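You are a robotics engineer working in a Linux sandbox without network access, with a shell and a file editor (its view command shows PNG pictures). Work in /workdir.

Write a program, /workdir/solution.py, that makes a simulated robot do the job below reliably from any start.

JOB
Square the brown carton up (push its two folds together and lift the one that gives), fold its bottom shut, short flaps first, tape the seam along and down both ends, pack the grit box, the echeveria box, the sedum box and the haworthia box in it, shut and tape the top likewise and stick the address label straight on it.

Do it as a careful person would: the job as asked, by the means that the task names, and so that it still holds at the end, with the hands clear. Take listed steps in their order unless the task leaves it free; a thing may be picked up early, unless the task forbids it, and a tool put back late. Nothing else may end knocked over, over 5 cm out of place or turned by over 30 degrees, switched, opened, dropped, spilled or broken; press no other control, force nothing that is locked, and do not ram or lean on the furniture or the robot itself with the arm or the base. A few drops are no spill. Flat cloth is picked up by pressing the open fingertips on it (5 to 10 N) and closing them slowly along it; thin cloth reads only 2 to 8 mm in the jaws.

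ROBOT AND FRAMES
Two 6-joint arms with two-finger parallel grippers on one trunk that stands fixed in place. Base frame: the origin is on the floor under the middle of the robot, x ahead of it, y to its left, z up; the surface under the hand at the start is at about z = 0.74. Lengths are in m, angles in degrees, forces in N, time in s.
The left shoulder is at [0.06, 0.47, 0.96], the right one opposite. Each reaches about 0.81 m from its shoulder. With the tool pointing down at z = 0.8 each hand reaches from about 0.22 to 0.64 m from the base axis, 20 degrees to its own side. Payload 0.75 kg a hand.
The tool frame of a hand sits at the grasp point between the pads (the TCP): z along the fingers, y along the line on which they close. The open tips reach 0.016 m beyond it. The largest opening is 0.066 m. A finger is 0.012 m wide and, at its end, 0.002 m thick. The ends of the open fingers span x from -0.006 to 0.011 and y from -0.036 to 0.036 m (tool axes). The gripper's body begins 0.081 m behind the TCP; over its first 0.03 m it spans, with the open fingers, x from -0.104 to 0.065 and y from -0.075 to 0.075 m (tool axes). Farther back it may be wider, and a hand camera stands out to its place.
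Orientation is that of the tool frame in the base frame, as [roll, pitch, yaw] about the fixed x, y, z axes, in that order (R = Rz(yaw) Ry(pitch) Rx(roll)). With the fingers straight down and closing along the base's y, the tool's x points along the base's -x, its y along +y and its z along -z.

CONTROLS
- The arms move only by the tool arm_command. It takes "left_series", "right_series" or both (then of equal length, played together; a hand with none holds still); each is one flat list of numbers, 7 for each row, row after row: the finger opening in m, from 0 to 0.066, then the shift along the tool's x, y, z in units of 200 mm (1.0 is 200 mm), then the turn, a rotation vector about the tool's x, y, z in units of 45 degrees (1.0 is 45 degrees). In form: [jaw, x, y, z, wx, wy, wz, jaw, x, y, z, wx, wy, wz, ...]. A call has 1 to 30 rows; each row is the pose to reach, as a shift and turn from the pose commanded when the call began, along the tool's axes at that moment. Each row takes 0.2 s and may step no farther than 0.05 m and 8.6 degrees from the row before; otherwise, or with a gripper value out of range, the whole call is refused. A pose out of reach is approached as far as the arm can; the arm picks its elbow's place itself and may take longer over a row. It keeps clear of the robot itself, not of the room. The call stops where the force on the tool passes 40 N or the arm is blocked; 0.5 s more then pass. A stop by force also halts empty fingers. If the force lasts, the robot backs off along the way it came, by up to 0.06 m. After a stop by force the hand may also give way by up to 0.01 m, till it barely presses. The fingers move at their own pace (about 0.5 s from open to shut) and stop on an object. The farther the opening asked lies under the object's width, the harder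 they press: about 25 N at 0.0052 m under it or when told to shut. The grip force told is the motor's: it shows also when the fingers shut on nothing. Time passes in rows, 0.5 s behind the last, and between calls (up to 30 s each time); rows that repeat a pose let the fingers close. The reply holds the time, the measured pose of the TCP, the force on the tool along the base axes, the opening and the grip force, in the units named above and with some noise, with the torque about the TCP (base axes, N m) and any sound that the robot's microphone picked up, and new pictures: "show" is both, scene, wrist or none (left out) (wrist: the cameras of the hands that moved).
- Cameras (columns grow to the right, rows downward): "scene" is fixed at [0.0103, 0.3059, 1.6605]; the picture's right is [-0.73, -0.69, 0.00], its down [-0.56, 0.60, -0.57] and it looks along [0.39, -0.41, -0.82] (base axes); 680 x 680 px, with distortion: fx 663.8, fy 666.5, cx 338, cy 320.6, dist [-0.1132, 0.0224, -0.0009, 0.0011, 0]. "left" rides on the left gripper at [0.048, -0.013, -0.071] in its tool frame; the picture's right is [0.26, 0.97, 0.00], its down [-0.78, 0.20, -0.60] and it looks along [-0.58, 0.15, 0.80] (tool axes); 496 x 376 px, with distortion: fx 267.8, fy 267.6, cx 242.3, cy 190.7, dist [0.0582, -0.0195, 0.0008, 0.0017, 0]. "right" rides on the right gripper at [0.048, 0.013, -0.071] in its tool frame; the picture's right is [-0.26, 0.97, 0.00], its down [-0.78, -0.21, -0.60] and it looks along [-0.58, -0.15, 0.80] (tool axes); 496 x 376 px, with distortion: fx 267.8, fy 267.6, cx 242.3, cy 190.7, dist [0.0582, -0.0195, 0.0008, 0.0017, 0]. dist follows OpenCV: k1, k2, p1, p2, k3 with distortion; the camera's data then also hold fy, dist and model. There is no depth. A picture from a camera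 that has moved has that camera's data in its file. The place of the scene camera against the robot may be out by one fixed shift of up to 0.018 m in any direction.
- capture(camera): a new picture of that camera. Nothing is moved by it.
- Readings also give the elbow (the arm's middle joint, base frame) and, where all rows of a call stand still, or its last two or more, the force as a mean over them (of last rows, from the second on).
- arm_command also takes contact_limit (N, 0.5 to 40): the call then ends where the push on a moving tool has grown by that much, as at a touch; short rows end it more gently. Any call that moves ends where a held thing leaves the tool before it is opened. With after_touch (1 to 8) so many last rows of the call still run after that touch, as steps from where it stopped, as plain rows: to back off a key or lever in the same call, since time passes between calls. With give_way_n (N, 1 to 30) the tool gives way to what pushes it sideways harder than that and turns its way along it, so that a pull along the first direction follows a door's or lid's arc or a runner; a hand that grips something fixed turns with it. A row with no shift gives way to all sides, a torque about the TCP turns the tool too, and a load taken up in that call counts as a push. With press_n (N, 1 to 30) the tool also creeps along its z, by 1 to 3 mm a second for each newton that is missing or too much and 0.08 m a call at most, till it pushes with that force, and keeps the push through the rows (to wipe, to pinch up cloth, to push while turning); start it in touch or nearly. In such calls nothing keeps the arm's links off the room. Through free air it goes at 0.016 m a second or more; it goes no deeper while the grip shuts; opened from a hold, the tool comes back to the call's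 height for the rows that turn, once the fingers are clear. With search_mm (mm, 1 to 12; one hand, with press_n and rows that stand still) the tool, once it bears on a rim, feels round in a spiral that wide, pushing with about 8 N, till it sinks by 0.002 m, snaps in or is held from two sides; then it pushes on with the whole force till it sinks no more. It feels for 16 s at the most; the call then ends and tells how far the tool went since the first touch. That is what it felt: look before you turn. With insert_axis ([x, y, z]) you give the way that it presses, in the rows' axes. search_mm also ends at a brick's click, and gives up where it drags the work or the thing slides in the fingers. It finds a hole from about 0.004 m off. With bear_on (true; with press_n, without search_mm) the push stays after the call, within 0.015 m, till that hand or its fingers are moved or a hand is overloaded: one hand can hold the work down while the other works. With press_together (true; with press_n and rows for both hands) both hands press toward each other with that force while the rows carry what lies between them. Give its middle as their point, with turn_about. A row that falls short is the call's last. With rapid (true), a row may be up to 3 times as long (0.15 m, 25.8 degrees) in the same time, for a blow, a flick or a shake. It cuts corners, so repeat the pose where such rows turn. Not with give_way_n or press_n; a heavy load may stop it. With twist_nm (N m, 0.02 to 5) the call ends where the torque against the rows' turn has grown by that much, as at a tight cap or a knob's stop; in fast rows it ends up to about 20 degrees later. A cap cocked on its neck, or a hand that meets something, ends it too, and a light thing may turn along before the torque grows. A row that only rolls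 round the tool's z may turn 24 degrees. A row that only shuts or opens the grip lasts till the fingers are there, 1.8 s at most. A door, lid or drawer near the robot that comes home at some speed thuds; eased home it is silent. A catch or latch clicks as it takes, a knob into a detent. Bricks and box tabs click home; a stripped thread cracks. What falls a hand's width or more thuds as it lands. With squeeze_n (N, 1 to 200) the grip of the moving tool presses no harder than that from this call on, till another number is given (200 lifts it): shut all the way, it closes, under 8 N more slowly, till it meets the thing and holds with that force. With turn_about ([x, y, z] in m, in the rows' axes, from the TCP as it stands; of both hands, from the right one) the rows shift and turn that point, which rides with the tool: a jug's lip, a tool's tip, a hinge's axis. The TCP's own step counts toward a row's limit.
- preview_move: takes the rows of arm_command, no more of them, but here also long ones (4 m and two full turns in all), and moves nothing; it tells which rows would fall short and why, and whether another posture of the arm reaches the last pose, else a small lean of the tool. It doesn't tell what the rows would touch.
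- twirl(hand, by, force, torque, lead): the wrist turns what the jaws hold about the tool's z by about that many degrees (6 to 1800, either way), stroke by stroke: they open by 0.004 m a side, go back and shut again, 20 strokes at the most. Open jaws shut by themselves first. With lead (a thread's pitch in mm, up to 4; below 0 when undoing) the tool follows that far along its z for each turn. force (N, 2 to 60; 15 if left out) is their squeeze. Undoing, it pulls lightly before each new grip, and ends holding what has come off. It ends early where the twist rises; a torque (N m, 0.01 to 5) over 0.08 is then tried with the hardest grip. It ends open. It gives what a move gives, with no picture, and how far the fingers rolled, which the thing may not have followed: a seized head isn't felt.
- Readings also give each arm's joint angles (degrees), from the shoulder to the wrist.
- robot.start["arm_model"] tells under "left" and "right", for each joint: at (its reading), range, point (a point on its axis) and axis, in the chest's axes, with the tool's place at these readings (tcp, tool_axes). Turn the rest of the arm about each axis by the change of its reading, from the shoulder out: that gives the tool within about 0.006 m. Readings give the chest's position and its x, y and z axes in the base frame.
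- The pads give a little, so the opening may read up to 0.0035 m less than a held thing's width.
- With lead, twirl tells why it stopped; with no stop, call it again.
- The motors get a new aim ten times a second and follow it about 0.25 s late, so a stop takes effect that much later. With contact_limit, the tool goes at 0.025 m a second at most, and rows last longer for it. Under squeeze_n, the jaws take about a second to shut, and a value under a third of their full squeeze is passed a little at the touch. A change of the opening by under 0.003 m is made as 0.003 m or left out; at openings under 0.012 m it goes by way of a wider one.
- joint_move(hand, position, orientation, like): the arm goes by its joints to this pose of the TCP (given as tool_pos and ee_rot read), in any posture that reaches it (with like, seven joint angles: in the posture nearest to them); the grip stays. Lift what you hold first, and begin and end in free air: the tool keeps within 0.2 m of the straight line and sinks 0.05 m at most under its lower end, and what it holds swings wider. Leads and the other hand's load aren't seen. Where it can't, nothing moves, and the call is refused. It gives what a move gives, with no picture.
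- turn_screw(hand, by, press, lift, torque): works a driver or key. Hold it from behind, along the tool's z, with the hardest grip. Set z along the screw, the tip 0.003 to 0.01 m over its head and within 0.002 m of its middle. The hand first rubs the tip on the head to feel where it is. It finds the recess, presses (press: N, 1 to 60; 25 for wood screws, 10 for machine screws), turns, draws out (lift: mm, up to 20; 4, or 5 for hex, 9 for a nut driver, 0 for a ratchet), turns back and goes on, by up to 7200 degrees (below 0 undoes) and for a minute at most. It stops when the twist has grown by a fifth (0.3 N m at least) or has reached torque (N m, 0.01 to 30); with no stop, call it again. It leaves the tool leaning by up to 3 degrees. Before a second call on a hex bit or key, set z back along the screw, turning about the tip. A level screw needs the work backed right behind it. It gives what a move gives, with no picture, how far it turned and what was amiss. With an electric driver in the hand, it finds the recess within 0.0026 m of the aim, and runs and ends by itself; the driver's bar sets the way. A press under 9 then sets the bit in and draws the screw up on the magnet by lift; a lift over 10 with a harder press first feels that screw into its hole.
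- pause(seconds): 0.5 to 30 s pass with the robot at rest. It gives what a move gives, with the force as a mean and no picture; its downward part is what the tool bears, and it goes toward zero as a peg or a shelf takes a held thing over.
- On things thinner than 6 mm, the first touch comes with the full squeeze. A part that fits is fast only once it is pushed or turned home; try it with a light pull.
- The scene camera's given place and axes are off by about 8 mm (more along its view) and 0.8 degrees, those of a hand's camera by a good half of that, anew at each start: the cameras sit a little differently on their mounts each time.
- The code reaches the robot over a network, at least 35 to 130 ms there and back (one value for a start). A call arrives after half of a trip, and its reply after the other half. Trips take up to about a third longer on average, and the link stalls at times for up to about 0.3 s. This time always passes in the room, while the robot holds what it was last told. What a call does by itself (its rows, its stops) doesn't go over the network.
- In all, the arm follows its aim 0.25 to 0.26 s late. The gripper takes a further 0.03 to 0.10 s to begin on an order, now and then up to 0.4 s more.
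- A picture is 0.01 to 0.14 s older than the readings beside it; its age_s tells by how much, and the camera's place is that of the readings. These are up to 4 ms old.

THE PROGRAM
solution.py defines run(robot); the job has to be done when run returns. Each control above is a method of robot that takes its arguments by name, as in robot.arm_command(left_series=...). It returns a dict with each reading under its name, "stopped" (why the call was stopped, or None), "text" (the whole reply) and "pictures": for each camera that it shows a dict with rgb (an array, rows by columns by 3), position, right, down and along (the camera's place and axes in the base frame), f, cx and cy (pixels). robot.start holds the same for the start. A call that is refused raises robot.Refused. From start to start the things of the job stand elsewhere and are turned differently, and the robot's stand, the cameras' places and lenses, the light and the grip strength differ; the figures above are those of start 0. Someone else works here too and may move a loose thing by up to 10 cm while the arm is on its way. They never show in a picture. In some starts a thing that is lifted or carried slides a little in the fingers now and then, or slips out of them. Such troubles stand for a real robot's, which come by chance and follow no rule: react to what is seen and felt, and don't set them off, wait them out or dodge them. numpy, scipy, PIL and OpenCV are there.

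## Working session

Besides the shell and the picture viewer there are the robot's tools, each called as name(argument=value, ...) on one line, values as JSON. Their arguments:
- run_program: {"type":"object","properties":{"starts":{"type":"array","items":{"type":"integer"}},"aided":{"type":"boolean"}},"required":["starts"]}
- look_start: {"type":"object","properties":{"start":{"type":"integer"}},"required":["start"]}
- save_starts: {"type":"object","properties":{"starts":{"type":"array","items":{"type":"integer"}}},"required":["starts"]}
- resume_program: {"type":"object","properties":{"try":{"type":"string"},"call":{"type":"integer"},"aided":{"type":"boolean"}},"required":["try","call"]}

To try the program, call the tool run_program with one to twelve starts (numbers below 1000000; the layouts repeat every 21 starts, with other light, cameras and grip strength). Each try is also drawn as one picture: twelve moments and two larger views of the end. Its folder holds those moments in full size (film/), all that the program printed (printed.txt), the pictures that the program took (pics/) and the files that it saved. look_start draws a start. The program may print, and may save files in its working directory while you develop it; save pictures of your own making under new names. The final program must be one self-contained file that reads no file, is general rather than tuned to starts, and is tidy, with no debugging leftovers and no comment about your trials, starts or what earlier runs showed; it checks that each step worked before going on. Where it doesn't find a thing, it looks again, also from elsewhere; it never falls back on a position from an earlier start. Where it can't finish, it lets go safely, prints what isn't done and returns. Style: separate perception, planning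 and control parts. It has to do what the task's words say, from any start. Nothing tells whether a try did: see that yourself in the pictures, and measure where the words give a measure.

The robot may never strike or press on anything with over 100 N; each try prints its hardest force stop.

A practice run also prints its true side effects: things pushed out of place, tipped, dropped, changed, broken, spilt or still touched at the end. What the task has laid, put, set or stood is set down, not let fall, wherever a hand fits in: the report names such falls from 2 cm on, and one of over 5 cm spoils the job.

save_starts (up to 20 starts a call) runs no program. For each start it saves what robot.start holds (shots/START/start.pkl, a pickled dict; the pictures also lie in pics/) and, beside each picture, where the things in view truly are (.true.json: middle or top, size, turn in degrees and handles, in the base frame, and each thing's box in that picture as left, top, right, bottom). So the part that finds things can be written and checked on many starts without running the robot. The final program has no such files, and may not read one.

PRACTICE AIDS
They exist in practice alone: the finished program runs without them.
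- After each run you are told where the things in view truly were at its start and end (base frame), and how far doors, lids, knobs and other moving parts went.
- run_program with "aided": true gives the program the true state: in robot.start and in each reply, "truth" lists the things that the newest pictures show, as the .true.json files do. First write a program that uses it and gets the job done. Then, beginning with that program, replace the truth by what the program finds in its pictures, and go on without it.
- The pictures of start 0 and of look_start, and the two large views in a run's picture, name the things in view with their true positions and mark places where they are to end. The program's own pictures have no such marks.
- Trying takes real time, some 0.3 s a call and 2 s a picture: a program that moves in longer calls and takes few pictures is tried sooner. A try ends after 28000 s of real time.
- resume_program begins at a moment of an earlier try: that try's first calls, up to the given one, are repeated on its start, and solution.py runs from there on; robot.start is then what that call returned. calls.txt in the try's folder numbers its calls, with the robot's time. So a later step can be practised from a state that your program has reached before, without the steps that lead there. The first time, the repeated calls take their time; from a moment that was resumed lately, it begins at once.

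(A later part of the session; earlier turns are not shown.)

```bash
cd /workdir; cat src/3c_boxes.py; sed -n 1,260p src/2d_finding.py
```

```text
# ----------------------------------------------------------------------------
# Planning: where and how the boxes are taken and put
# ----------------------------------------------------------------------------

@dataclass(frozen=True)
class Grasp:
    """The fingers across a box's width: how they are turned against its length, leaned along
    it and tilted across it, and how far they are from its middle."""
    turn: float
    lean: float
    tilt: float = 0.0
    offset: float = 0.0

    def way(self, box):
        axes = box.R @ rz(self.turn)
        R = axes @ rx(self.tilt) @ aim(0, self.lean)
        down = tip_goal(box.centre + axes @ vec(self.offset, 0, 0.015 * sin(abs(self.tilt)) - 0.001),
                        R, OPEN)
        return [down.shifted(0.025 * UP - 0.05 * R[:, 2]), down]

    @property
    def askew(self):
        return abs(wrap(self.turn, 180))

    def span(self, size):
        """The opening that the box needs."""
        return (size[1] + 0.02 * sin(self.askew)) / cos(self.askew) + size[2] / 2 * sin(abs(self.tilt))

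    def settled(self):
        """The grasp once the fingers have drawn the box partly square."""
        return replace(self, tilt=self.tilt / 2, turn=self.turn - wrap(self.turn, 180) / 2)

    def held(self, size):
        """The box in the tool's axes."""
        down = self.settled().way(Block(np.zeros(3), np.eye(3), size))[-1]
        return Block(-down.p @ down.R, down.R.T, size)


BOX_SQUEEZE, PACKING_LEAN = 10, -6
MOVING_GRASPS = {Grasp(flip + askew, lean, tilt, -shift * np.sign(lean)):
                 abs(lean) / 150 + abs(tilt) / 30 + abs(askew) / 35 + 12 * shift
                 for flip in (0, 180) for askew in (0, 12, -12, 24, -24) for tilt in (0, 12, -12)
                 for lean in (0, 10, 20, 30, 40, 50, 58, -10, -20, -30) for shift in (0.018, 0)}
PACKING_GRASPS = {Grasp(flip, PACKING_LEAN + more, 0, 0.011): abs(more) / 30
                  for flip in (0, 180) for more in (0, -7, 7, -14, 14)}


def rated_grasps(hand, box, grasps, room):
    """The grasps that the hand can take, each with its merit less its cost, best first."""
    merits = {grasp: merit(hand, grasp.way(box), room, True) for grasp in grasps
              if grasp.span(box.size) < OPEN - 0.004}
    return sorted(((value - grasps[grasp], grasp) for grasp, value in merits.items() if value > 0),
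                  key=lambda pair: -pair[0])


def free_spots(size, table, room, xs, ys, margin):
    """Places on the table where a box stands clear of the room."""
    spots = (Block(vec(x, y, TABLE + size[2] / 2), rz(yaw), size)
             for x, y, yaw in grid_points(xs, ys, range(0, 180, 15))
             if table.distance(vec(x, y, table.centre[2])) < -0.035)
    return [spot for spot in spots if room.gap(spot.lattice(), 0, table=False) > margin]


def handover_spots(size, table, room):
    """Places from which the right hand can pack a box, each with its merit."""
    rated = ((rated_grasps("right", spot, PACKING_GRASPS, room), spot)
             for spot in free_spots(size, table, room, np.arange(0.29, 0.5, 0.02),
                                    np.arange(0.01, 0.14, 0.02), 0.02))
    return [(grasps[0][0], spot) for grasps, spot in rated if grasps]


def spare_spots(box, table, room):
    """Places to keep a box, rated by how near they are to it and to the left hand."""
    spots = free_spots(box.size, table, room, np.arange(0.29, 0.6, 0.03),
                       np.arange(0.02, 0.45, 0.03), 0.03)
    return [(-norm(spot.centre - box.centre) - 2 * max(0.5, norm(spot.centre - SHOULDER["left"])),
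             spot) for spot in spots]


def best_transfer(box, spots, room):
    """The hand, grasp and place that best take a box to one of the rated spots; or None."""
    best, best_value = None, -math.inf
    spots = sorted(spots, key=lambda pair: -pair[0])
    for hand in HANDS:
        for value, grasp in rated_grasps(hand, box, MOVING_GRASPS, room)[:10]:
            for worth, spot in spots:
                if value + worth < best_value + 0.02:
                    break
                for place in (spot, replace(spot, R=spot.R @ rz(180))):
                    landing = merit(hand, grasp.settled().way(place), room, True)
                    total = value + worth + landing - 1 - abs(wrap(place.yaw - box.yaw)) / 900
                    if landing > 0 and total > best_value:
                        best, best_value = (hand, grasp, place), total
    return best


def packing_way(rim, slot, held):
    """From over the carton down to one of its four places. The fingers widen toward the hand,
    so it tilts to the middle, with its camera's housing that way too."""
    end = (1, -1)[slot % 2]
    tilt, ys = (16, (0.012, 0.026, 0.036, 0.037)) if slot < 2 else (-4, (-0.02, -0.03, -0.03, -0.022))
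    R = rim.R @ rx(tilt) @ aim(90 + 90 * end, PACKING_LEAN)
    floor = TABLE + CARD - (held.corners() @ R[2]).min() + R[2, 2] * TIP - rim.centre[2]
    return [tip_goal(rim.at(x * end, y, floor + rise), R, 0.0)
            for x, y, rise in zip((0.024, 0.034, 0.039, 0.039), ys, (0.188, 0.1, 0.03, 0))]
# ----------------------------------------------------------------------------
# Perception: finding the things
#
# Each finder returns the thing and its sureness, which is over 1 where it truly shows.
# ----------------------------------------------------------------------------

def find_table(views):
    """The table, by its near, left and right edges."""
    def edge(steps, points):
        shown = seen_mean(view.sample(likeness(view, "table"), points) for view in views)
        return steps[np.argmax(np.cumsum(np.percentile(shown, 70, axis=1) - 0.35))]

    xs, ys = np.arange(0.4, 0.15, -0.005), np.arange(0.2, 0.9, 0.005)
    near = edge(xs, grid_points(xs, np.linspace(-0.6, 0.3, 60), [TABLE]).reshape(len(xs), -1, 3))
    left, right = (side * edge(ys, grid_points(side * ys, np.linspace(0.36, 0.66, 30), [TABLE])
                               [:, [1, 0, 2]].reshape(len(ys), -1, 3)) for side in (1, -1))
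    return Block(vec(near + 0.35, (left + right) / 2, TABLE - 0.5), np.eye(3),
                 vec(0.7, left - right, 1))


def fit_top(views, size, poses, weights=1.0):
    """The pose near one of these at which a block's top face shows best, and its contrast."""
    pose = poses[np.argmax(edge_contrast(views, size, poses, 0.005) * weights)]
    for reach in (0.003, 0.0015):
        pose = climb(lambda pose: edge_contrast(views, size, pose, reach)[0], pose,
                     (reach, reach, 1000 * reach), 2)
    return pose, edge_contrast(views, size, pose, 0.003, 0.2)[0]


def find_box(views, poses, colour, size):
    """Glare may bleach a box, so white counts a little for every colour."""
    inside = Block(size[2] * 0.55 * UP, np.eye(3), size * vec(0.75, 0.6, 0.6)).lattice(0.03)
    body = Block(size[2] / 2 * UP, np.eye(3), size - 0.006).lattice(0.03)

    def fit(poses, shares):
        near = facing(views, standing_at(poses[0], size).centre)
        solid = 1 - colour_share(near, "table", poses, body)
        pose, contrast = fit_top(near, size, poses, (shares + 0.5) * solid ** 2)
        shown = {c: colour_share(near, c, pose, body)[0] for c in BOX_COLOURS.values()}
        rival = max(shown[c] for c in shown if c not in (colour, "white"))
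        lead = (0.14 if colour == "white" else shown[colour]) - rival
        return standing_at(pose, size), contrast / 0.39 * np.clip(1 + 4 * lead, 0.3, 1.15), lead

    shares = colour_share(views, colour, poses, inside) + colour_share(views, "white", poses, inside) / 4
    return max((fit(*peak) for peak in peaks(poses, shares, 4)),
               key=lambda found: min(found[1], 1.3) + found[2])[:2]


def find_label(views, poses, height):
    """The white label at this height; on its dark feeder, its y points away from its free end."""
    white = grid_points((-0.027, 0.027), (-0.044, -0.01, 0.025), [height])
    dark = grid_points((-0.048, 0.048), (0, 0.035, 0.07), [height])
    shares = colour_share(views, "white", poses, white) - sum(
        colour_share(views, colour, poses, dark) for colour in ("white", "table"))
    poses, shares = leading(poses, shares, 1500)
    views = facing(views, vec(*poses[0][:2], TABLE + height))
    pose, contrast = fit_top(views, vec(*LABEL[:2], height), poses, np.maximum(shares, 0) + 0.1)
    return Block(vec(*pose[:2], TABLE + height), rz(pose[2]), LABEL), contrast / 0.38


class CardCover:
    """How well a set of blocks covers the card, bare, taped or bleached, that some views show.
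    Pixels count most where only the bare table could be behind the card."""

    def __init__(self, views, table, others):
        self.views, self.weights, self.evidence = views, [], []
        top = table.corners()[table.corners()[:, 2] > table.centre[2]]
        for view in views:
            bare = silhouette(view, [top]) > silhouette(view, [block.corners() for block in others])
            card = np.maximum(likeness(view, "card"), 0.55 * np.maximum(
                likeness(view, "orange"), likeness(view, "bleached")))
            self.weights.append(np.float32(np.where(bare, 1, 0.35) * view.free))
            self.evidence.append(self.weights[-1] * np.nan_to_num(
                1.3 * card - 0.7 * likeness(view, "table") - np.where(bare, 0.3, 0.45)).astype(np.float32))

    def masks(self, blocks):
        solids = [block.corners() for block in blocks]
        return [silhouette(view, solids) for view in self.views]

    def score(self, blocks):
        return sum(map(total, self.evidence, self.masks(blocks)))

    def sureness(self, blocks):
        return self.score(blocks) / (0.45 * sum(map(total, self.weights, self.masks(blocks))) + 1000)


def find_flat(views, poses, cover_of):
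    inside = grid_points(np.linspace(-0.17, 0.17, 5), np.linspace(-0.11, 0.11, 4), [FLAT[2]])
    starts = leading(poses, colour_share(views, "card", poses, inside), 20)[0]
    cover = cover_of(facing(views, vec(*starts[0][:2], TABLE)))
    x, y, yaw = best_of(lambda pose: cover.score([standing_at(pose, FLAT)]), starts, (0.008, 0.008, 3))
    flat = standing_at((x, y, wrap(yaw + 80, 180) - 80), FLAT)
    return flat, cover.sureness([flat])


def find_carton(cover, carton, rigid=False):
    """The opened carton, within a hand's width of where it is thought to be.
    Its flaps are taken to stand as they are thought to, unless the views speak against it."""
    def shaped(values):
        return replace(carton, pose=values[:3], skew=values[3], flaps=tuple(np.minimum(values[4:], 90)))

    def score(values):
        return cover.score(shaped(values).plates()) - 6 * np.abs(values[4:] - carton.flaps).sum()

    views, shape = cover.views, np.r_[carton.skew, carton.flaps]
    centred = replace(carton, pose=np.zeros(3)).plates()
    inside = np.vstack([plate.lattice(0.12) for plate in centred]) * vec(0.9, 0.9, 1) - TABLE * UP
    poses = poses_round(carton.pose, 0.12, 0.015, carton.pose[2] + np.arange(-30, 31, 10))
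    poses = [carton.pose, *leading(poses, colour_share(views, "card", poses, inside), 20)[0]]
    values = np.r_[best_of(lambda pose: score(np.r_[pose, shape]), poses, (0.006, 0.006, 3)), shape]
    if not rigid:
        for k in range(4, 8):
            values = max((np.r_[values[:k], angle, values[k + 1:]]
                          for angle in (values[k], *range(-60, 91, 15))), key=score)
        values = climb(score, values, (0.006, 0.006, 3, 4, 8, 8, 8, 8))
    return shaped(values), cover.sureness(shaped(values).plates())


def tape_share(views, rim, end=0, depths=(0.024, 0.032, 0.04, 0.046)):
    """The share of the seam, or of these depths on an end wall, where some view shows
    both edges of the tape. None if too little of it shows."""
    across = np.linspace(-0.04, 0.04, 21)
    spots = (grid_points([end * (LENGTH + CARD) / 2], across, -vec(*depths)) if end else
             grid_points(np.linspace(-0.095, 0.095, 12), across, [CARD]))
    spots = rim.centre + spots[np.argsort(spots[:, 1], kind="stable")].reshape(21, -1, 3) @ rim.R.T
    edges = np.full(spots.shape[1], math.nan)
    for view in views:
        if unit(view.p - spots[10, 0]) @ rim.way(end, 0, not end) > 0.2:
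            colours = view.sample(view.colours, spots)
            steps = np.sqrt((colours[2:] - colours[:-2]) ** 2 @ vec(1, 1, 0.6))
            edges = np.fmax(edges, np.fmin(steps[:7].max(0), steps[-7:].max(0)))
    shown = edges[np.isfinite(edges)]
    return float(np.mean(shown > 0.075)) if 2 * len(shown) >= len(edges) else None


def box_share(view, name, rim):
    """How much of a box's top shows in its colour inside the carton, whose card warms the light."""
    top = grid_points(np.linspace(-0.03, 0.03, 7), np.linspace(-0.016, 0.016, 5),
                      [CARD + BOX_SIZES[name][2]])
    poses = [(*rim.at(x, y, 0)[:2], rim.yaw + turn) for x, y, turn
             in grid_points(np.linspace(-0.06, 0.06, 9), np.linspace(-0.045, 0.045, 7), (0, 90))]
    shown = np.maximum(*(likeness(lit, BOX_COLOURS[name]) for lit in (view, view.tinted((0.06, -0.01)))))
    return np.nan_to_num(view.sample(shown, placed(poses, top))).mean(-1).max()


def fit_gun(views, model, starts, steps):
    """The gun of the model whose red and orange parts best cover such pixels."""
    evidence = [[np.nan_to_num(likeness(view, colour) - 0.4) for colour in ("red", "orange")]
                for view in views]

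    def masks(gun, view):
        hub, handle, *tape = (gun.centre + part @ gun.R.T
                              for part in (GUN_HUB, GUN_HANDLE, GUN_ROLL, *GUN_TAPE))
        red = silhouette(view, [handle, hub] if (view.p - hub[0]) @ gun.R[:, 2] > 0 else [handle])
        return red, cv2.subtract(silhouette(view, tape), red)

    def score(values):
        return sum(sum(map(total, images, masks(model(values), view)))
                   for images, view in zip(evidence, views))

    values = best_of(score, starts, steps)
    area = sum(np.count_nonzero(sum(masks(model(values), view)) & view.free) for view in views)
    return model(values), score(values) / (0.25 * area + 200)


def find_gun(views, poses):
    red = np.vstack([grid_points(np.linspace(-0.145, -0.045, 5), [-0.017], [0.04]),
                     vec(0.037, 0.009, 0.053) + 0.026 * RING[::6]])
    start = poses[np.argmax(colour_share(views, "red", poses, red))]
    return fit_gun(facing(views, vec(*start[:2], TABLE + GUN[2]), 4),
                   lambda pose: standing_at(pose, GUN), [start], (0.006, 0.006, 4))


def find_held_gun(views, tool, held):
    """The gun in the tool's axes; between flat fingers it can only shift, and droop.
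    Since it is known to be there, a third of the usual likeness will do."""
    def model(values):
        R = held.R @ ry(values[3])
        shift = np.clip(values[:3], (-0.04, -0.005, -0.05), (0.04, 0.005, 0.05))
        centre = held.at(*shift) + (held.R - R) @ vec(0.07, 0, 0)
        return Block(tool.p + tool.R @ centre, tool.R @ R, GUN)

    starts = [vec(0, 0, -0.116 * sin(droop), droop) for droop in range(-15, 16, 5)]
    gun, sureness = fit_gun(views, model, starts, (0.004, 0.003, 0.004, 3))
    return Block((gun.centre - tool.p) @ tool.R, tool.R.T @ gun.R, GUN), 3 * sureness


class Scene:
    """What is known of the table and of the things on it."""
    GRIDS = {"flat": (0.015, 180, 7.5), "gun": (0.012, 360, 7.5), "label": (0.008, 360, 10)}

    def __init__(self):
        self.table = None
        self.things = {}
        self.carton = None

    def blocks(self, *without):
        blocks = [block for name, block in self.things.items() if name not in without]
        if "label" in self.things and "feeder" not in without:
            blocks.append(feeder_of(self.things["label"]))
        if self.carton and "carton" not in without:
            blocks += self.carton.plates()
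        return blocks

    def cover(self, views):
        return CardCover(views, self.table, BACKDROP + self.blocks("flat", "carton"))

    def search(self, name, views, poses):
        if name == "flat":
            return find_flat(views, poses, self.cover)
        if name == "gun":
            return find_gun(views, poses)
        if name == "label":
            return find_label(views, poses, FEEDER[2])
        size = self.things[name].size if name in self.things else BOX_SIZES[name]
        return find_box(views, poses, BOX_COLOURS[name], size)

    def locate(self, name, views, reach=None):
        """Search the free table for a thing, or only so far round its last place."""
        step, period, turn = self.GRIDS.get(name, (0.008, 180, 15))
        centre = self.things[name].centre if reach else vec(0.5, -0.15)
        places = poses_round(centre, reach or 0.68, step, [TABLE - 0.1])
        places = places[(self.table.distance(places) < 0) & (places[:, 0] < 0.72)]
        for block in self.blocks(name, "feeder" if name == "label" else name):
            places = places[block.distance(places * vec(1, 1, 0) + block.centre[2] * UP) > 0.012]
        yaws = np.arange(0, period, turn)
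        poses = np.c_[np.repeat(places[:, :2], len(yaws), 0), np.tile(yaws, len(places))]
        return self.search(name, views, poses) if len(poses) else (None, 0)

    def find(self, name, views, reach=None):
        block, sureness = self.locate(name, views, reach)
        if sureness > 1:
            self.things[name] = block
        return sureness > 1

    def refit(self, name, views):
        """The thing close to its known place, and its sureness."""
        known = self.things[name]
        return self.search(name, views, poses_round(known.centre, 0.012, 0.004,
                                                    known.yaw + np.arange(-12, 13, 6)))

    def uncluttered(self, views):
        """The views without the carton, which may hide other things."""
        solids = [plate.corners() for plate in self.carton.plates()] if self.carton else []
        return [view.without(silhouette(view, solids) > 0) for view in views]

    def update(self, views):
        """Follow small shifts; returns the names of the things that seem to have gone farther."""
        views, gone = self.uncluttered(views), []
        for name, known in self.things.items():
            shown = sum(np.isfinite(view.sample(view.colours, known.corners())[:, 0]) for view in views)
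            if shown.min() > 0 and name != "flat":
                block, sureness = self.refit(name, views)
                if sureness < 1.1:
                    block, sureness = self.locate(name, views, 0.13)
                    if sureness > 1 and norm(block.centre - known.centre) > 0.012:
                        gone.append(name)
                elif not is_near(pose_of(block), pose_of(known), 0.005, 5):
                    self.things[name] = block
        return gone
```

```bash
cd /workdir; ./lg 078_start25 480 540 | cut -c1-200 | grep -v "^... see" | head -40; echo; ./lg 078_start33 985 1461 | cut -c1-210 | grep -v " see \| label " | head -170
```

```text
484 carton [406 -152] -52.1 skew 3 flaps [78 90 84 90.] sure 1.29 | [409 -152 864] -51 b90 f90 l90 lw=92 r90
484 label [607 140] -92.3 sure 1.34 true [[0.61, 0.143, 0.815], -92.0]
496 carton [405 -152] -50.6 skew 3 flaps [78 90 84 90.] sure 1.46 | [409 -152 864] -51 b90 f90 l90 lw=92 r90
498 turn_over L e[-1 -3 5] F[0 0 1] w66 R e[0 -1 2] F[1 0 2] w0 | [409 -152 864] -51 b90 f90 l90 lw=92 r90
500 turn_over L e[-2 1 0] F[-10 13 3] w66 R e[-2 1 -3] F[12 -8 -1] w0 | [406 -152 864] -54 b90 f90 l90 lw=92 r90
502 turn_over L e[1 -1 -4] F[-3 0 -3] w66 R e[0 -2 -3] F[5 -6 -3] w0 | [450 -206 931] -50 b90 f90 l90 lw=92 r90
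505 turn_over L e[1 1 -3] F[-4 3 -4] w66 R e[-1 -1 -1] F[5 -5 -2] w0 | [458 -197 907] -45 b90 f90 l90 lw=92 r90
507 turn_over L e[1 1 3] F[-8 12 4] w66 R e[-3 -1 -1] F[3 -6 0] w0 | [457 -198 804] -45 b90 f90 l90 lw=92 r90
509 turn_over L e[1 1 6] F[-6 10 4] w66 R e[-2 0 0] F[1 -6 3] w0 | [458 -198 792] -45 b90 f90 l90 lw=92 r90
511 turn_over L e[3 -2 -1] F[-2 0 -4] w66 R e[0 -2 -1] F[11 -6 -4] w0 | [416 -150 790] -45 b90 f90 l90 lw=92 r90
513 turn_over L e[-1 0 -1] F[2 -5 -4] w66 R e[-2 2 -2] F[-1 1 -4] w0 | [415 -149 790] -45 b90 f90 l90 lw=92 r90
526 carton [411 -151] -46.1 skew -2 flaps [-1 -2 -59 -2.] sure 1.66 | [415 -149 790] -45 b0 f1 l1 lw=92 r1
526 label [607 140] -91.5 sure 1.35 true [[0.61, 0.143, 0.815], -92.0]
526 tape_share 1.0 end (-1,) views 3
526 == 6 spread the top flaps t=676
539 carton [410 -151] -44.8 skew -2 flaps [-1 -2 -59 -2.] sure 1.70 | [415 -149 790] -45 b0 f1 l1 lw=92 r1

992 carton [414 -148] -45.8 skew -4 flaps [-3 -30 -2 -50.] sure 1.18 | [411 -147 790] -46 b-42 f-22 l0 lw=92 r0
992 == 12 fold the short top flaps t=1215
1004 carton [414 -146] -44.3 skew -4 flaps [-3 -30 -2 -50.] sure 1.22 | [411 -147 790] -46 b-42 f-22 l0 lw=92 r0
1006 short L e[-2 0 -1] F[-3 5 -1] w0 R e[0 2 -2] F[10 2 0] w0 | [411 -147 790] -46 b-42 f-22 l0 lw=92 r0
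1008 short L e[-2 -1 -2] F[7 -11 3] w0 R e[0 0 0] F[-5 3 6] w0 | [411 -147 790] -46 b-42 f-22 l127 lw=92 r127
1011 short L e[2 -1 -3] F[4 -7 0] w0 R e[-2 0 1] F[-9 -3 -1] w0 | [411 -147 790] -46 b-42 f-22 l76 lw=92 r76
1023 carton [415 -148] -45.0 skew -4 flaps [75 -30 75 -50.] sure 0.99 | [411 -147 790] -46 b-42 f-22 l76 lw=92 r76
1031 carton [416 -148] -45.4 skew -2 flaps [75 -22 75 -48.] sure 1.21 | [411 -147 790] -46 b-42 f-22 l76 lw=92 r76
1031 == 13 shut and tape the top t=1269
1043 carton [413 -148] -47.3 skew -2 flaps [75 -22 75 -48.] sure 1.38 | [411 -147 790] -46 b-42 f-22 l76 lw=92 r76
1045 far_flap L e[-2 -1 2] F[-3 3 2] w50 | [411 -147 790] -46 b-42 f-22 l76 lw=92 r76
1047 far_flap R e[2 -1 3] F[2 0 3] w65 | [411 -147 790] -46 b-42 f-22 l88 lw=92 r102
1049 far_flap L e[1 0 1] F[-2 4 1] w2 | [411 -147 790] -46 b-42 f-21 l88 lw=92? r102
1051 far_flap L e[2 2 0] F[-4 8 8] w2 | [411 -147 790] -46 b-42 f38 l88 lw=92 r103
1053 far_flap R e[-1 -1 -2] F[0 0 -3] w66 | [411 -148 790] -46 b-42 f38 l83 lw=92 r88
1055 far_flap L e[1 0 1] F[-2 6 6] w2 | [410 -148 790] -45 b-42 f65 l87 lw=92 r89
1060 near_flap R e[-1 2 -1] F[0 0 2] w0 | [410 -148 790] -45 b-42 f65 l87 lw=92 r89
1063 near_flap L e[0 -2 0] F[1 1 4] w2 R e[-8 8 0] F[-5 2 9] w0 | [410 -152 790] -46 b90 f65 l90 lw=92 r90
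1065 near_flap L e[0 -3 0] F[5 -9 -1] w2 | [410 -152 790] -45 b90 f43 l90 lw=92 r90
1077 long L e[8 4 1] F[-1 4 17] w66 | [410 -152 790] -46 b90 f88 l90 lw=92 r90
1079 long R e[0 -2 1] F[3 3 -2] w0 | [410 -152 790] -46 b90 f89 l90 lw=92 r90
1086 carton [414 -152] -45.9 skew -2 flaps [78 48 90 90.] sure 1.79 | [410 -152 790] -46 b90 f89 l90 lw=92 r90
1086 !! Could not shut and tape the top: the flaps do not lie flat.
1088 retrace L e[2 1 -4] F[0 0 -3] w66 | [410 -152 790] -46 b53 f52 l89 lw=92 r89
1102 carton [412 -153] -45.9 skew -3 flaps [90 90 90 52.] sure 1.67 | [410 -152 790] -46 b53 f52 l89 lw=92 r89
1109 carton [412 -153] -45.9 skew -3 flaps [90 90 90 52.] sure 1.69 | [410 -152 790] -46 b53 f52 l89 lw=92 r89
1114 tape_share 1.0 end (0,) views 4
1114 tape_share 0.25 end (-1,) views 4
1116 MOVED echeveria box [0.408, -0.078, 0.767] 135.0 -> [0.387, -0.09, 0.767] 141.0 tilt 0 since 1115 hand 0.10
1117 MOVED grit box [0.473, -0.162, 0.763] -44.0 -> [0.461, -0.167, 0.763] -38.0 tilt 0 since 1083 hand 0.16
1117 long L e[7 5 2] F[-2 6 19] w66 | [396 -163 790] -39 b89 f77 l90 lw=92 r90
1124 carton [400 -162] -41.2 skew -3 flaps [90 90 90 90.] sure 1.62 | [396 -163 790] -39 b90 f79 l90 lw=92 r90
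1132 take_gun R e[0 -2 -1] F[-3 2 3] w45 | [396 -163 790] -39 b90 f79 l90 lw=92 r90
1134 take_gun R e[0 -2 -1] F[-4 2 3] w22 | [396 -163 790] -39 b90 f79 l90 lw=92 r90
1135 MOVED red tape gun [0.597, -0.59, 0.769] 18.0 -> [0.616, -0.601, 0.874] 19.0 tilt 8 since 1134 hand 0.11
1136 take_gun R e[0 -2 -3] F[4 -3 -6] w22 | [396 -163 790] -39 b90 f80 l90 lw=92 r90
1137 MOVED red tape gun [0.617, -0.601, 0.875] 19.0 -> [0.596, -0.407, 0.976] 82.0 tilt 64 since 1136 hand 0.20
1138 MOVED red tape gun [0.596, -0.407, 0.976] 82.0 -> [0.556, -0.306, 1.027] -136.0 tilt 87 since 1137 hand 0.16
1139 glide R e[1 0 -2] F[0 0 -8] w22 | [396 -163 790] -39 b90 f80 l90 lw=92 r90
1142 held_gun [117 34 142] was [114 34 149] sure 0.28 true [124 35 140] True
1143 MOVED red tape gun [0.556, -0.306, 1.029] -134.0 -> [0.619, -0.362, 0.856] 143.0 tilt 89 since 1142 hand 0.17
1144 roll R e[-1 0 5] F[-13 1 -3] w22 true [161 -16 -42] est [158 -1 -43] tool [124 34 140]
1145 MOVED red tape gun [0.619, -0.362, 0.856] 143.0 -> [0.594, -0.34, 0.857] 142.0 tilt 89 since 1144 hand 0.05
1146 roll R e[0 -1 2] F[-6 -4 -4] w22 true [127 -13 -40] est [119 0 -33] tool [124 24 141]
1148 roll_and_feel R e[-1 1 2] F[-6 -2 -4] w22 true [126 -15 -38] est [118 0 -32] tool [125 25 140]
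1149 MOVED red tape gun [0.594, -0.34, 0.857] 143.0 -> [0.553, -0.297, 0.99] 149.0 tilt 87 since 1148 hand 0.19
1149 ODD arm_command {'heard': 'rip'}
1150 MOVED red tape gun [0.553, -0.297, 0.99] 149.0 -> [0.475, -0.238, 1.002] -54.0 tilt 87 since 1149 hand 0.14
1151 roll R e[1 0 -2] F[4 1 2] w22 true [99 -17 15] est [95 -1 14] tool [127 31 138]
1152 MOVED red tape gun [0.475, -0.238, 1.002] -54.0 -> [0.438, -0.208, 0.997] -84.0 tilt 85 since 1151 hand 0.08
1153 roll R e[-2 1 -2] F[1 0 0] w22 true [23 -17 15] est [18 -2 14] tool [127 31 138]
1155 roll_tape L e[-1 1 0] F[-3 3 18] w0 true [21 -20 16] est [16 -1 14] tool [126 33 137]
1156 MOVED red tape gun [0.437, -0.205, 0.998] -88.0 -> [0.309, -0.094, 0.998] -48.0 tilt 87 since 1155 hand 0.19
1156 ODD arm_command {'heard': 'snap'}
1157 MOVED red tape gun [0.309, -0.094, 0.998] -48.0 -> [0.226, -0.025, 0.94] -46.0 tilt 88 since 1156 hand 0.16
1158 roll R e[-2 1 2] F[-4 0 -3] w22 true [-127 -25 -11] est [-113 0 -3] tool [127 46 130]
1160 roll_and_feel R e[1 -1 2] F[-3 -3 -4] w22 true [-126 -25 -10] est [-113 0 -3] tool [127 45 131]
1161 MOVED red tape gun [0.226, -0.025, 0.94] -46.0 -> [0.228, -0.025, 0.909] -45.0 tilt 88 since 1160 hand 0.05
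1162 roll R e[2 -2 2] F[-5 2 -2] w23 true [-127 -21 -43] est [-107 -1 -29] tool [122 52 132]
1164 roll R e[4 -2 0] F[-4 -3 -5] w23 true [-126 -20 -43] est [-100 -1 -30] tool [124 51 132]
1165 MOVED red tape gun [0.234, -0.03, 0.907] -45.0 -> [0.278, -0.063, 0.942] -46.0 tilt 87 since 1164 hand 0.07
1166 roll R e[1 3 3] F[-3 10 -2] w23 true [-140 -11 -42] est [-110 4 -38] tool [122 50 134]
1167 MOVED red tape gun [0.278, -0.063, 0.942] -46.0 -> [0.301, -0.084, 0.945] -47.0 tilt 87 since 1166 hand 0.04
1168 roll R e[3 -1 5] F[-3 8 -2] w23 true [-136 -11 -42] est [-105 4 -41] tool [121 51 134]
1169 MOVED red tape gun [0.301, -0.084, 0.945] -47.0 -> [0.374, -0.15, 1.075] -64.0 tilt 88 since 1168 hand 0.13
1170 roll R e[0 -1 0] F[4 5 -2] w23 true [-78 -14 93] est [-48 -1 90] tool [120 50 137]
1172 MOVED echeveria box [0.387, -0.09, 0.767] 141.0 -> [0.401, -0.095, 0.767] 142.0 tilt 0 since 1150 hand 0.12
1172 roll_tape L e[2 2 -4] F[0 0 -3] w0 true [-77 -16 92] est [-48 -1 90] tool [122 48 137]
1173 MOVED red tape gun [0.374, -0.151, 1.075] -64.0 -> [0.552, -0.305, 1.027] 165.0 tilt 88 since 1172 hand 0.20
1174 glide R e[-2 -1 -1] F[-7 -1 -7] w23 | [412 -166 790] -39 b53 f53 l89 lw=92 r89
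1175 MOVED red tape gun [0.552, -0.305, 1.027] 165.0 -> [0.599, -0.404, 0.984] 81.0 tilt 67 since 1174 hand 0.15
1176 MOVED red tape gun [0.599, -0.404, 0.984] 81.0 -> [0.619, -0.6, 0.879] 18.0 tilt 9 since 1175 hand 0.25
1177 glide R e[0 -2 2] F[-1 0 -2] w22 | [412 -166 790] -39 b53 f53 l89 lw=92 r89
1178 MOVED red tape gun [0.619, -0.6, 0.878] 18.0 -> [0.6, -0.59, 0.785] 18.0 tilt 3 since 1177 hand 0.11
1179 put_gun_back R e[1 -3 3] F[0 -1 -1] w22 | [412 -166 790] -39 b53 f53 l89 lw=92 r89
1181 lower R e[0 -2 2] F[-2 1 -2] w22 | [412 -166 790] -39 b53 f53 l89 lw=92 r89
1183 lower R e[-1 -2 2] F[-4 1 0] w22 | [412 -166 790] -39 b53 f53 l89 lw=92 r89
1185 lower R e[-1 -1 3] F[-5 1 0] w22 | [412 -166 790] -39 b53 f53 l89 lw=92 r89
1187 lower R e[1 -1 5] F[-6 2 2] w22 | [412 -166 790] -39 b53 f53 l89 lw=92 r89
1196 MOVED sedum box [0.425, -0.215, 0.767] -39.0 -> [0.44, -0.219, 0.767] -38.0 tilt 0 since 1123 hand 0.43
1203 carton [413 -168] -39.3 skew -3 flaps [90 90 90 52.] sure 1.65 | [412 -166 790] -38 b53 f53 l89 lw=92 r89
1208 tape_share 0.8333333333333334 end (0,) views 4
1208 tape_share 0.25 end (-1,) views 4
1208 !! Could not shut and tape the top: the tape does not run down the left end.
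1222 carton [413 -167] -39.1 skew -3 flaps [90 90 90 52.] sure 1.61 | [412 -166 790] -38 b53 f53 l89 lw=92 r89
1229 carton [413 -167] -39.1 skew -3 flaps [90 90 90 52.] sure 1.63 | [412 -166 790] -38 b53 f53 l89 lw=92 r89
1234 tape_share 0.9166666666666666 end (0,) views 4
1234 tape_share 0.25 end (-1,) views 4
1243 carton [413 -168] -39.3 skew -3 flaps [90 90 90 52.] sure 0.94 | [412 -166 790] -38 b53 f53 l89 lw=92 r89
1257 carton [413 -168] -39.1 skew -3 flaps [90 89 90 52.] sure 1.65 | [412 -166 790] -38 b53 f53 l89 lw=92 r89
1266 MOVED echeveria box [0.399, -0.095, 0.767] 142.0 -> [0.394, -0.083, 0.767] 138.0 tilt 0 since 1265 hand 0.14
1266 MOVED sedum box [0.44, -0.219, 0.767] -38.0 -> [0.426, -0.21, 0.767] -42.0 tilt 0 since 1265 hand 0.12
1267 centre_carton L e[1 -1 -1] F[2 -6 -4] w0 R e[-1 1 -1] F[-1 0 -3] w0 | [402 -155 790] -43 b53 f53 l89 lw=92 r89
1281 carton [403 -156] -43.1 skew -3 flaps [90 89 90 52.] sure 1.67 | [402 -155 790] -43 b53 f53 l89 lw=92 r89
1284 long L e[0 1 0] F[-3 7 17] w65 | [402 -155 790] -43 b90 f90 l90 lw=92 r90
1289 carton [405 -156] -42.0 skew -3 flaps [90 90 90 90.] sure 1.54 | [402 -155 790] -43 b90 f90 l90 lw=92 r90
1297 take_gun R e[0 -2 2] F[-4 1 3] w45 | [402 -155 790] -43 b90 f90 l90 lw=92 r90
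1299 take_gun R e[0 -2 2] F[-5 2 3] w22 | [402 -155 790] -43 b90 f90 l90 lw=92 r90
1300 MOVED red tape gun [0.602, -0.593, 0.769] 21.0 -> [0.622, -0.603, 0.873] 22.0 tilt 9 since 1299 hand 0.11
1301 take_gun R e[0 0 -4] F[4 -2 -9] w22 | [402 -155 790] -43 b90 f90 l90 lw=92 r90
1302 MOVED red tape gun [0.622, -0.603, 0.873] 22.0 -> [0.601, -0.407, 0.975] 87.0 tilt 64 since 1301 hand 0.21
1303 MOVED red tape gun [0.601, -0.407, 0.975] 87.0 -> [0.559, -0.301, 1.026] -133.0 tilt 84 since 1302 hand 0.16
1304 glide R e[1 0 -4] F[0 0 -7] w22 | [402 -155 790] -43 b90 f90 l90 lw=92 r90
1307 held_gun [124 34 135] was [114 34 149] sure 0.30 true [125 34 138] True
1308 MOVED red tape gun [0.559, -0.3, 1.027] -133.0 -> [0.624, -0.359, 0.855] 146.0 tilt 87 since 1307 hand 0.17
1309 roll R e[1 -1 4] F[-14 1 -3] w22 true [166 -14 -45] est [160 -1 -44] tool [127 32 137]
1310 MOVED red tape gun [0.624, -0.359, 0.855] 146.0 -> [0.596, -0.334, 0.857] 146.0 tilt 87 since 1309 hand 0.05
1311 roll R e[0 0 2] F[-6 -3 -4] w22 true [127 -16 -39] est [118 -1 -32] tool [129 25 138]
1312 MOVED red tape gun [0.596, -0.334, 0.857] 146.0 -> [0.555, -0.29, 0.988] 155.0 tilt 85 since 1311 hand 0.19
1313 MOVED red tape gun [0.555, -0.29, 0.988] 155.0 -> [0.478, -0.231, 1.002] -64.0 tilt 84 since 1312 hand 0.14
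1314 roll R e[0 -1 -2] F[5 4 3] w22 true [99 -20 16] est [92 -2 13] tool [130 29 135]
1316 roll_and_feel R e[0 -1 0] F[4 2 1] w22 true [99 -19 16] est [92 0 13] tool [130 30 135]
1317 MOVED red tape gun [0.478, -0.23, 1.002] -64.0 -> [0.442, -0.199, 0.997] -93.0 tilt 83 since 1316 hand 0.08
1318 roll R e[-2 1 1] F[-1 -2 0] w22 true [22 -22 15] est [15 0 14] tool [132 30 134]
1320 roll_tape L e[1 2 -1] F[0 0 16] w0 true [21 -22 16] est [13 -1 14] tool [131 29 133]
1321 MOVED red tape gun [0.441, -0.198, 0.998] -95.0 -> [0.316, -0.084, 0.997] -53.0 tilt 84 since 1320 hand 0.19
1322 MOVED red tape gun [0.316, -0.084, 0.997] -53.0 -> [0.234, -0.013, 0.937] -47.0 tilt 87 since 1321 hand 0.16
1323 roll R e[-3 1 3] F[-4 -3 -2] w23 true [-125 -16 -16] est [-116 0 -6] tool [124 49 133]
1325 roll_and_feel R e[0 0 1] F[-2 -4 -4] w23 true [-125 -17 -16] est [-116 0 -6] tool [125 48 133]
1326 MOVED red tape gun [0.234, -0.012, 0.936] -47.0 -> [0.236, -0.014, 0.905] -48.0 tilt 86 since 1325 hand 0.05
1327 roll R e[2 -2 0] F[-4 -2 -2] w23 true [-125 -16 -44] est [-110 -2 -33] tool [124 49 133]
1329 roll R e[2 -1 -1] F[-6 0 -2] w23 true [-125 -14 -44] est [-106 0 -33] tool [125 49 132]
1330 MOVED red tape gun [0.239, -0.016, 0.905] -47.0 -> [0.283, -0.051, 0.938] -50.0 tilt 85 since 1329 hand 0.07
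1331 roll R e[0 3 3] F[-4 9 -3] w23 true [-137 -8 -46] est [-114 5 -40] tool [124 50 134]
1332 MOVED red tape gun [0.283, -0.051, 0.938] -50.0 -> [0.305, -0.07, 0.943] -53.0 tilt 86 since 1331 hand 0.04
1333 roll R e[2 3 8] F[-3 9 0] w23 true [-138 -8 -44] est [-112 7 -41] tool [126 51 132]
1334 MOVED red tape gun [0.305, -0.07, 0.943] -53.0 -> [0.377, -0.14, 1.072] -80.0 tilt 85 since 1333 hand 0.13
1335 roll R e[-1 -1 0] F[3 6 -2] w22 true [-75 -14 89] est [-52 -2 87] tool [123 48 136]
1337 roll_tape L e[3 3 -3] F[0 -1 -2] w0 true [-75 -14 89] est [-53 -2 87] tool [123 48 136]
1338 MOVED red tape gun [0.377, -0.14, 1.072] -80.0 -> [0.556, -0.299, 1.028] -173.0 tilt 86 since 1337 hand 0.20
1339 glide R e[-2 -1 2] F[-8 -1 -7] w22 | [410 -162 790] -40 b53 f53 l89 lw=92 r89
1340 MOVED red tape gun [0.556, -0.299, 1.028] -173.0 -> [0.603, -0.405, 0.98] 84.0 tilt 67 since 1339 hand 0.15
1341 MOVED red tape gun [0.603, -0.405, 0.98] 84.0 -> [0.624, -0.605, 0.876] 21.0 tilt 9 since 1340 hand 0.26
1342 glide R e[-1 -4 3] F[1 0 -2] w22 | [410 -162 790] -40 b53 f53 l89 lw=92 r89
1343 MOVED red tape gun [0.624, -0.605, 0.876] 21.0 -> [0.604, -0.594, 0.782] 21.0 tilt 3 since 1342 hand 0.11
1344 put_gun_back R e[0 -4 3] F[0 -1 -3] w22 | [410 -162 790] -40 b53 f53 l89 lw=92 r89
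1346 lower R e[-1 -3 3] F[-4 2 -1] w22 | [410 -162 790] -40 b53 f53 l89 lw=92 r89
1348 lower R e[-1 -3 5] F[-4 2 2] w22 | [410 -162 790] -40 b53 f53 l89 lw=92 r89
1350 lower R e[0 -4 5] F[-4 1 1] w22 | [410 -162 790] -40 b53 f53 l89 lw=92 r89
1352 lower R e[1 -3 5] F[-6 2 2] w22 | [410 -162 790] -40 b53 f53 l89 lw=92 r89
1361 MOVED sedum box [0.426, -0.21, 0.767] -42.0 -> [0.437, -0.215, 0.767] -39.0 tilt 0 since 1288 hand 0.43
1368 carton [411 -162] -40.9 skew -2 flaps [90 90 90 52.] sure 1.61 | [410 -162 790] -40 b53 f53 l89 lw=92 r89
1373 tape_share 0.8333333333333334 end (0,) views 4
1373 tape_share 0.25 end (-1,) views 4
1373 !! Could not shut and tape the top: the tape does not run down the left end.
1387 carton [411 -162] -40.7 skew -3 flaps [90 90 90 52.] sure 1.55 | [410 -162 790] -40 b53 f53 l89 lw=92 r89
1394 carton [411 -162] -40.7 skew -3 flaps [90 90 90 52.] sure 1.64 | [410 -162 790] -40 b53 f53 l89 lw=92 r89
1399 tape_share 0.9166666666666666 end (0,) views 4
1399 tape_share 0.25 end (-1,) views 4
1402 MOVED echeveria box [0.399, -0.089, 0.767] 141.0 -> [0.371, -0.115, 0.767] 151.0 tilt 0 since 1401 hand 0.08
1402 MOVED sedum box [0.437, -0.215, 0.767] -39.0 -> [0.43, -0.232, 0.767] -30.0 tilt 0 since 1401 hand 0.15
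1403 long L e[5 9 -21] F[2 -1 4] w66 | [394 -183 790] -31 b53 f53 l113 lw=92 r89
1410 MOVED haworthia box [0.359, -0.131, 0.767] 134.0 -> [0.339, -0.18, 0.767] 149.0 tilt 0 since 1083 hand 0.07
1410 carton [396 -183] -32.9 skew -3 flaps [90 90 90 90.] sure 1.56 | [394 -184 790] -31 b53 f53 l116 lw=92 r89
1418 take_gun R e[-1 -2 1] F[-4 1 3] w45 | [394 -183 790] -31 b53 f53 l118 lw=92 r89
1420 take_gun R e[0 -2 2] F[-4 3 4] w22 | [394 -183 790] -31 b53 f53 l119 lw=92 r89
1421 MOVED red tape gun [0.605, -0.596, 0.769] 21.0 -> [0.626, -0.608, 0.873] 21.0 tilt 9 since 1420 hand 0.11
1422 take_gun R e[0 -2 -4] F[5 -4 -7] w22 | [394 -183 790] -31 b53 f53 l119 lw=92 r89
1423 MOVED red tape gun [0.626, -0.608, 0.873] 21.0 -> [0.61, -0.412, 0.978] 88.0 tilt 67 since 1422 hand 0.21
1424 MOVED red tape gun [0.61, -0.412, 0.978] 88.0 -> [0.571, -0.302, 1.024] -133.0 tilt 86 since 1423 hand 0.16
1425 glide R e[-1 -1 -4] F[0 0 -8] w22 | [394 -183 790] -31 b53 f53 l121 lw=92 r89
1428 held_gun [113 33 142] was [114 34 149] sure 1.01 true [124 32 142] True
1429 roll R e[-1 0 -4] F[1 0 -7] w22 true [162 -17 47] est [159 -5 52] tool [123 31 141]
1429 !! Could not shut and tape the top: the right arm cannot reach [0.645 -0.324 0.969].
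1430 MOVED red tape gun [0.571, -0.302, 1.025] -132.0 -> [0.571, -0.303, 1.107] -122.0 tilt 86 since 1429 hand 0.13
1431 retrace R e[-2 -1 -1] F[-10 -2 -9] w22 | [394 -183 790] -31 b53 f53 l121 lw=92 r89
1433 retrace L e[0 1 -4] F[-1 0 -2] w66 | [394 -184 790] -31 b53 f47 l89 lw=92 r88
1436 MOVED red tape gun [0.572, -0.302, 1.109] -122.0 -> [0.58, -0.293, 1.025] -121.0 tilt 83 since 1435 hand 0.05
1437 glide R e[2 -2 4] F[2 0 -1] w22 | [394 -184 790] -31 b53 f47 l89 lw=92 r88
1438 MOVED red tape gun [0.58, -0.293, 1.025] -121.0 -> [0.616, -0.408, 0.981] 88.0 tilt 66 since 1437 hand 0.16
```

```bash
cd /workdir; ./lg 078_start14 800 990 | cut -c1-210 | grep -v " see \| label " | head -90; cat src/2b_things.py
```

```text
807 carton [412 -152] -45.0 skew -2 flaps [-0 -25 -2 -43.] sure 1.24 | [413 -145 790] -44 b-42 f-20 l0 lw=92 r0
807 == 12 fold the short top flaps t=1029
819 carton [412 -150] -45.0 skew -2 flaps [-0 -25 -2 -43.] sure 1.13 | [413 -145 790] -44 b-42 f-20 l0 lw=92 r0
821 short L e[-1 0 2] F[-2 6 1] w0 R e[-2 0 -3] F[9 3 -1] w0 | [413 -145 790] -44 b-42 f-20 l0 lw=92 r0
823 short L e[-1 1 -3] F[8 -12 2] w0 R e[-1 -1 -1] F[-6 0 4] w0 | [413 -145 790] -44 b-42 f-20 l127 lw=92 r127
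826 short L e[1 0 -2] F[4 -8 -1] w0 R e[0 0 2] F[-9 -2 -2] w0 | [413 -145 790] -44 b-42 f-20 l76 lw=92 r76
838 carton [412 -152] -45.0 skew -1 flaps [75 -25 75 -44.] sure 1.34 | [413 -145 790] -44 b-42 f-20 l76 lw=92 r76
838 == 13 shut and tape the top t=1077
848 carton [413 -152] -45.8 skew -1 flaps [75 -25 75 -44.] sure 1.16 | [413 -145 790] -44 b-42 f-20 l76 lw=92 r76
850 far_flap L e[-2 -1 1] F[-2 4 1] w50 | [413 -145 790] -44 b-42 f-20 l76 lw=92 r76
852 far_flap R e[2 -2 2] F[0 -1 4] w66 | [413 -145 790] -44 b-42 f-20 l89 lw=92 r102
854 far_flap L e[2 1 0] F[-2 5 2] w2 | [413 -146 790] -44 b-42 f-24 l89 lw=92? r102
856 far_flap L e[4 4 0] F[-3 9 7] w2 | [413 -146 790] -44 b-42 f38 l89 lw=92 r103
858 far_flap R e[2 -3 -2] F[0 0 -2] w66 | [413 -146 790] -44 b-42 f38 l83 lw=92 r88
860 far_flap L e[3 2 1] F[-1 5 7] w2 | [412 -147 790] -44 b-42 f64 l87 lw=92 r89
865 near_flap R e[-2 -2 -1] F[0 0 3] w0 | [412 -147 790] -44 b-42 f65 l87 lw=92 r89
868 near_flap L e[-2 -3 1] F[1 -2 3] w2 R e[-5 7 -1] F[-3 3 8] w0 | [408 -152 790] -44 b90 f65 l90 lw=92 r90
870 near_flap L e[-3 -3 0] F[4 -9 -2] w2 | [408 -152 790] -44 b90 f43 l90 lw=92 r90
882 long L e[13 8 1] F[2 3 17] w66 | [408 -152 790] -44 b90 f87 l90 lw=92 r90
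884 long R e[-1 0 -1] F[3 3 -1] w0 | [408 -152 790] -44 b90 f88 l90 lw=92 r90
891 carton [408 -158] -45.0 skew -1 flaps [80 60 90 90.] sure 1.97 | [408 -152 790] -44 b90 f88 l90 lw=92 r90
891 !! Could not shut and tape the top: the flaps do not lie flat.
893 retrace L e[0 1 -3] F[0 -1 -3] w66 | [408 -152 790] -44 b53 f51 l89 lw=92 r89
907 carton [406 -158] -44.3 skew -3 flaps [86 90 88 52.] sure 1.80 | [408 -152 790] -44 b53 f51 l89 lw=92 r89
914 carton [406 -158] -44.3 skew -3 flaps [86 50 88 51.] sure 1.80 | [408 -152 790] -44 b53 f51 l89 lw=92 r89
919 tape_share 0.9166666666666666 end (0,) views 4
919 tape_share 0.25 end (-1,) views 4
925 near_flap R e[0 1 1] F[0 1 1] w0 | [408 -152 790] -44 b53 f51 l89 lw=92 r89
927 near_flap R e[-1 -2 -1] F[-2 -2 9] w0 | [408 -152 790] -44 b90 f51 l90 lw=92 r90
930 long L e[6 5 0] F[-4 11 20] w66 | [408 -152 790] -44 b90 f90 l90 lw=92 r90
932 long R e[-1 1 -3] F[4 3 -1] w0 | [408 -152 790] -44 b90 f90 l90 lw=92 r90
939 carton [408 -159] -44.1 skew -2 flaps [81 62 88 90.] sure 1.93 | [408 -152 790] -44 b90 f90 l90 lw=92 r90
939 !! Could not shut and tape the top: the flaps do not lie flat.
941 retrace L e[2 2 -4] F[0 0 -3] w66 | [408 -152 790] -44 b53 f53 l89 lw=92 r89
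956 carton [407 -159] -44.4 skew -2 flaps [84 90 85 52.] sure 1.79 | [408 -152 790] -44 b53 f53 l89 lw=92 r89
963 carton [407 -159] -44.1 skew -3 flaps [84 90 85 52.] sure 1.77 | [408 -152 790] -44 b53 f53 l89 lw=92 r89
968 tape_share 1.0 end (0,) views 4
968 tape_share 0.25 end (-1,) views 4
971 long L e[1 1 -1] F[-4 8 18] w65 | [408 -152 790] -44 b90 f90 l90 lw=92 r90
978 carton [407 -159] -44.1 skew -3 flaps [90 90 90 90.] sure 1.95 | [408 -152 790] -44 b90 f90 l90 lw=92 r90
986 take_gun R e[0 0 2] F[-3 2 3] w45 | [408 -152 790] -44 b90 f90 l90 lw=92 r90
988 take_gun R e[0 0 2] F[-3 1 4] w22 | [408 -152 790] -44 b90 f90 l90 lw=92 r90
989 MOVED red tape gun [0.568, -0.53, 0.769] 16.0 -> [0.59, -0.54, 0.864] 16.0 tilt 8 since 988 hand 0.11
990 take_gun R e[0 -1 -2] F[4 -2 -8] w22 | [408 -152 790] -44 b90 f90 l90 lw=92 r90
# ----------------------------------------------------------------------------
# Perception: the things of the job
# ----------------------------------------------------------------------------

LENGTH, WIDTH, HEIGHT, FLAP, CARD = 0.22, 0.15, 0.096, 0.075, 0.0035
BOX_SIZES = {"grit": vec(0.075, 0.045, 0.032), "echeveria": vec(0.085, 0.05, 0.04),
             "sedum": vec(0.085, 0.05, 0.04), "haworthia": vec(0.085, 0.05, 0.04)}
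BOX_COLOURS = {"grit": "white", "echeveria": "green", "sedum": "yellow", "haworthia": "pink"}
FLAT = vec(LENGTH + WIDTH, HEIGHT + 2 * FLAP, 0.009)
FEEDER, LABEL = vec(0.12, 0.118, 0.075), vec(0.07, 0.1, 0)
GUN, ROLLER, GUN_GRIP = vec(0.307, 0.125, 0.058), vec(0.1415, -0.0505, 0), vec(-0.046, -0.017, -0.002)
RING = np.array([(cos(a), sin(a), 0) for a in range(0, 360, 12)])
GUN_ROLL = np.vstack([vec(0.037, 0.0092, z) + 0.054 * RING for z in (-0.023, 0.024)])
GUN_TAPE = [np.vstack([ROLLER + z * UP + 0.0125 * RING for z in (-0.023, 0.024)]),
            np.array([(x, y, z) for x, y in ((0.131, -0.056), (0.085, 0.0335)) for z in (-0.023, 0.024)])]
GUN_HUB = vec(0.037, 0.0092, 0.024) + 0.0362 * RING
GUN_HANDLE = np.vstack([Block(vec(-0.0853, -0.017, -0.0014), np.eye(3),
                              vec(0.1265, 0.013, 0.03) + 0.006 * axis).corners()
                        for axis in np.eye(3)])
BACKDROP = [Block(vec(0.89, -0.18, 0.86), ry(28), vec(0.2, 0.52, 0.38)),
            Block(vec(1.05, 0, TABLE + 0.6), np.eye(3), vec(0.2, 2, 1.2))]
RIGHT, FAR, LEFT, NEAR = range(4)


def standing_at(pose, size):
    """The block that stands on the table at a pose of x, y and yaw."""
    return Block(vec(pose[0], pose[1], TABLE + size[2] / 2), rz(pose[2]), size)


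def pose_of(block):
    return vec(block.centre[0], block.centre[1], block.yaw)


def on_its_side(box):
    return standing_at(pose_of(box), box.size[[0, 2, 1]])


def is_near(a, b, shift, turn):
    return norm(a[:2] - b[:2]) < shift and abs(wrap(a[2] - b[2])) < turn


def feeder_of(label):
    return standing_at((*label.at(0, 0.0335, 0)[:2], label.yaw), FEEDER)


def gun_blocks(gun):
    """The gun's handle, nose and roll."""
    parts = [((-0.085, -0.017), 0, (0.137, 0.022)), ((0.09, -0.035), 0, (0.13, 0.055))]
    parts += [((0.037, 0.009), turn, (0.106, 0.03)) for turn in range(0, 180, 30)]
    return [Block(gun.at(*at, 0), gun.R @ rz(turn), vec(*size, GUN[2])) for at, turn, size in parts]


@dataclass(frozen=True)
class Carton:
    """The opened carton: "lying" with a mouth toward the robot, "bottom up" or "upright"."""
    stance: str
    pose: np.ndarray                    # x, y and yaw of its middle
    skew: float = 0.0                   # how far its end walls are from square
    flaps: tuple = (0, 0, 0, 0)         # how far each flap round the mouth leans in

    @property
    def depth(self):
        return HEIGHT + (0.001 if self.stance == "upright" else FLAP)

    @property
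    def is_shut(self):
        """A long flap lies flat by itself only under tape, whose sheen may hide the other one."""
        return max(self.flaps[FAR], self.flaps[NEAR]) > 75

    @cached_property
    def rim(self):
        """The middle of the mouth, with x along the long walls and z out of the mouth."""
        x, y, yaw = self.pose
        if self.stance != "lying":
            return Block(vec(x, y, TABLE + self.depth), rz(yaw), np.zeros(3))
        R = rz(yaw) @ rx(90)
        middle = vec(x, y, TABLE + 0.003 + WIDTH / 2 * cos(self.skew))
        return Block(middle + R[:, 2] * HEIGHT / 2, R, np.zeros(3))

    def with_flaps(self, angles):
        return replace(self, flaps=tuple(angles.get(side, self.flaps[side]) for side in range(4)))

    def plates(self):
        """The walls, the flaps round the mouth, and the floor if there is one."""
        walls, flaps = [], []
        if self.stance == "upright":
            walls.append(standing_at(self.pose, vec(LENGTH, WIDTH, 2 * CARD)))
        for side, lean in enumerate(self.flaps):
            short = side in (RIGHT, LEFT)
            axes = self.rim.R @ rz(90 * side + self.skew * short)
            out = self.rim.R @ rz(90 * side + self.skew * (not short))[:, 0]
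            hinge = self.rim.centre + out * (LENGTH if short else WIDTH) / 2
            span = WIDTH if short else LENGTH
            walls.append(Block(hinge - axes[:, 2] * self.depth / 2, axes,
                               vec(CARD, span + CARD, self.depth)))
            axes = axes @ ry(-lean)
            flaps.append(Block(hinge + axes[:, 2] * FLAP / 2, axes, vec(CARD, span - CARD, FLAP)))
        return walls + flaps
```

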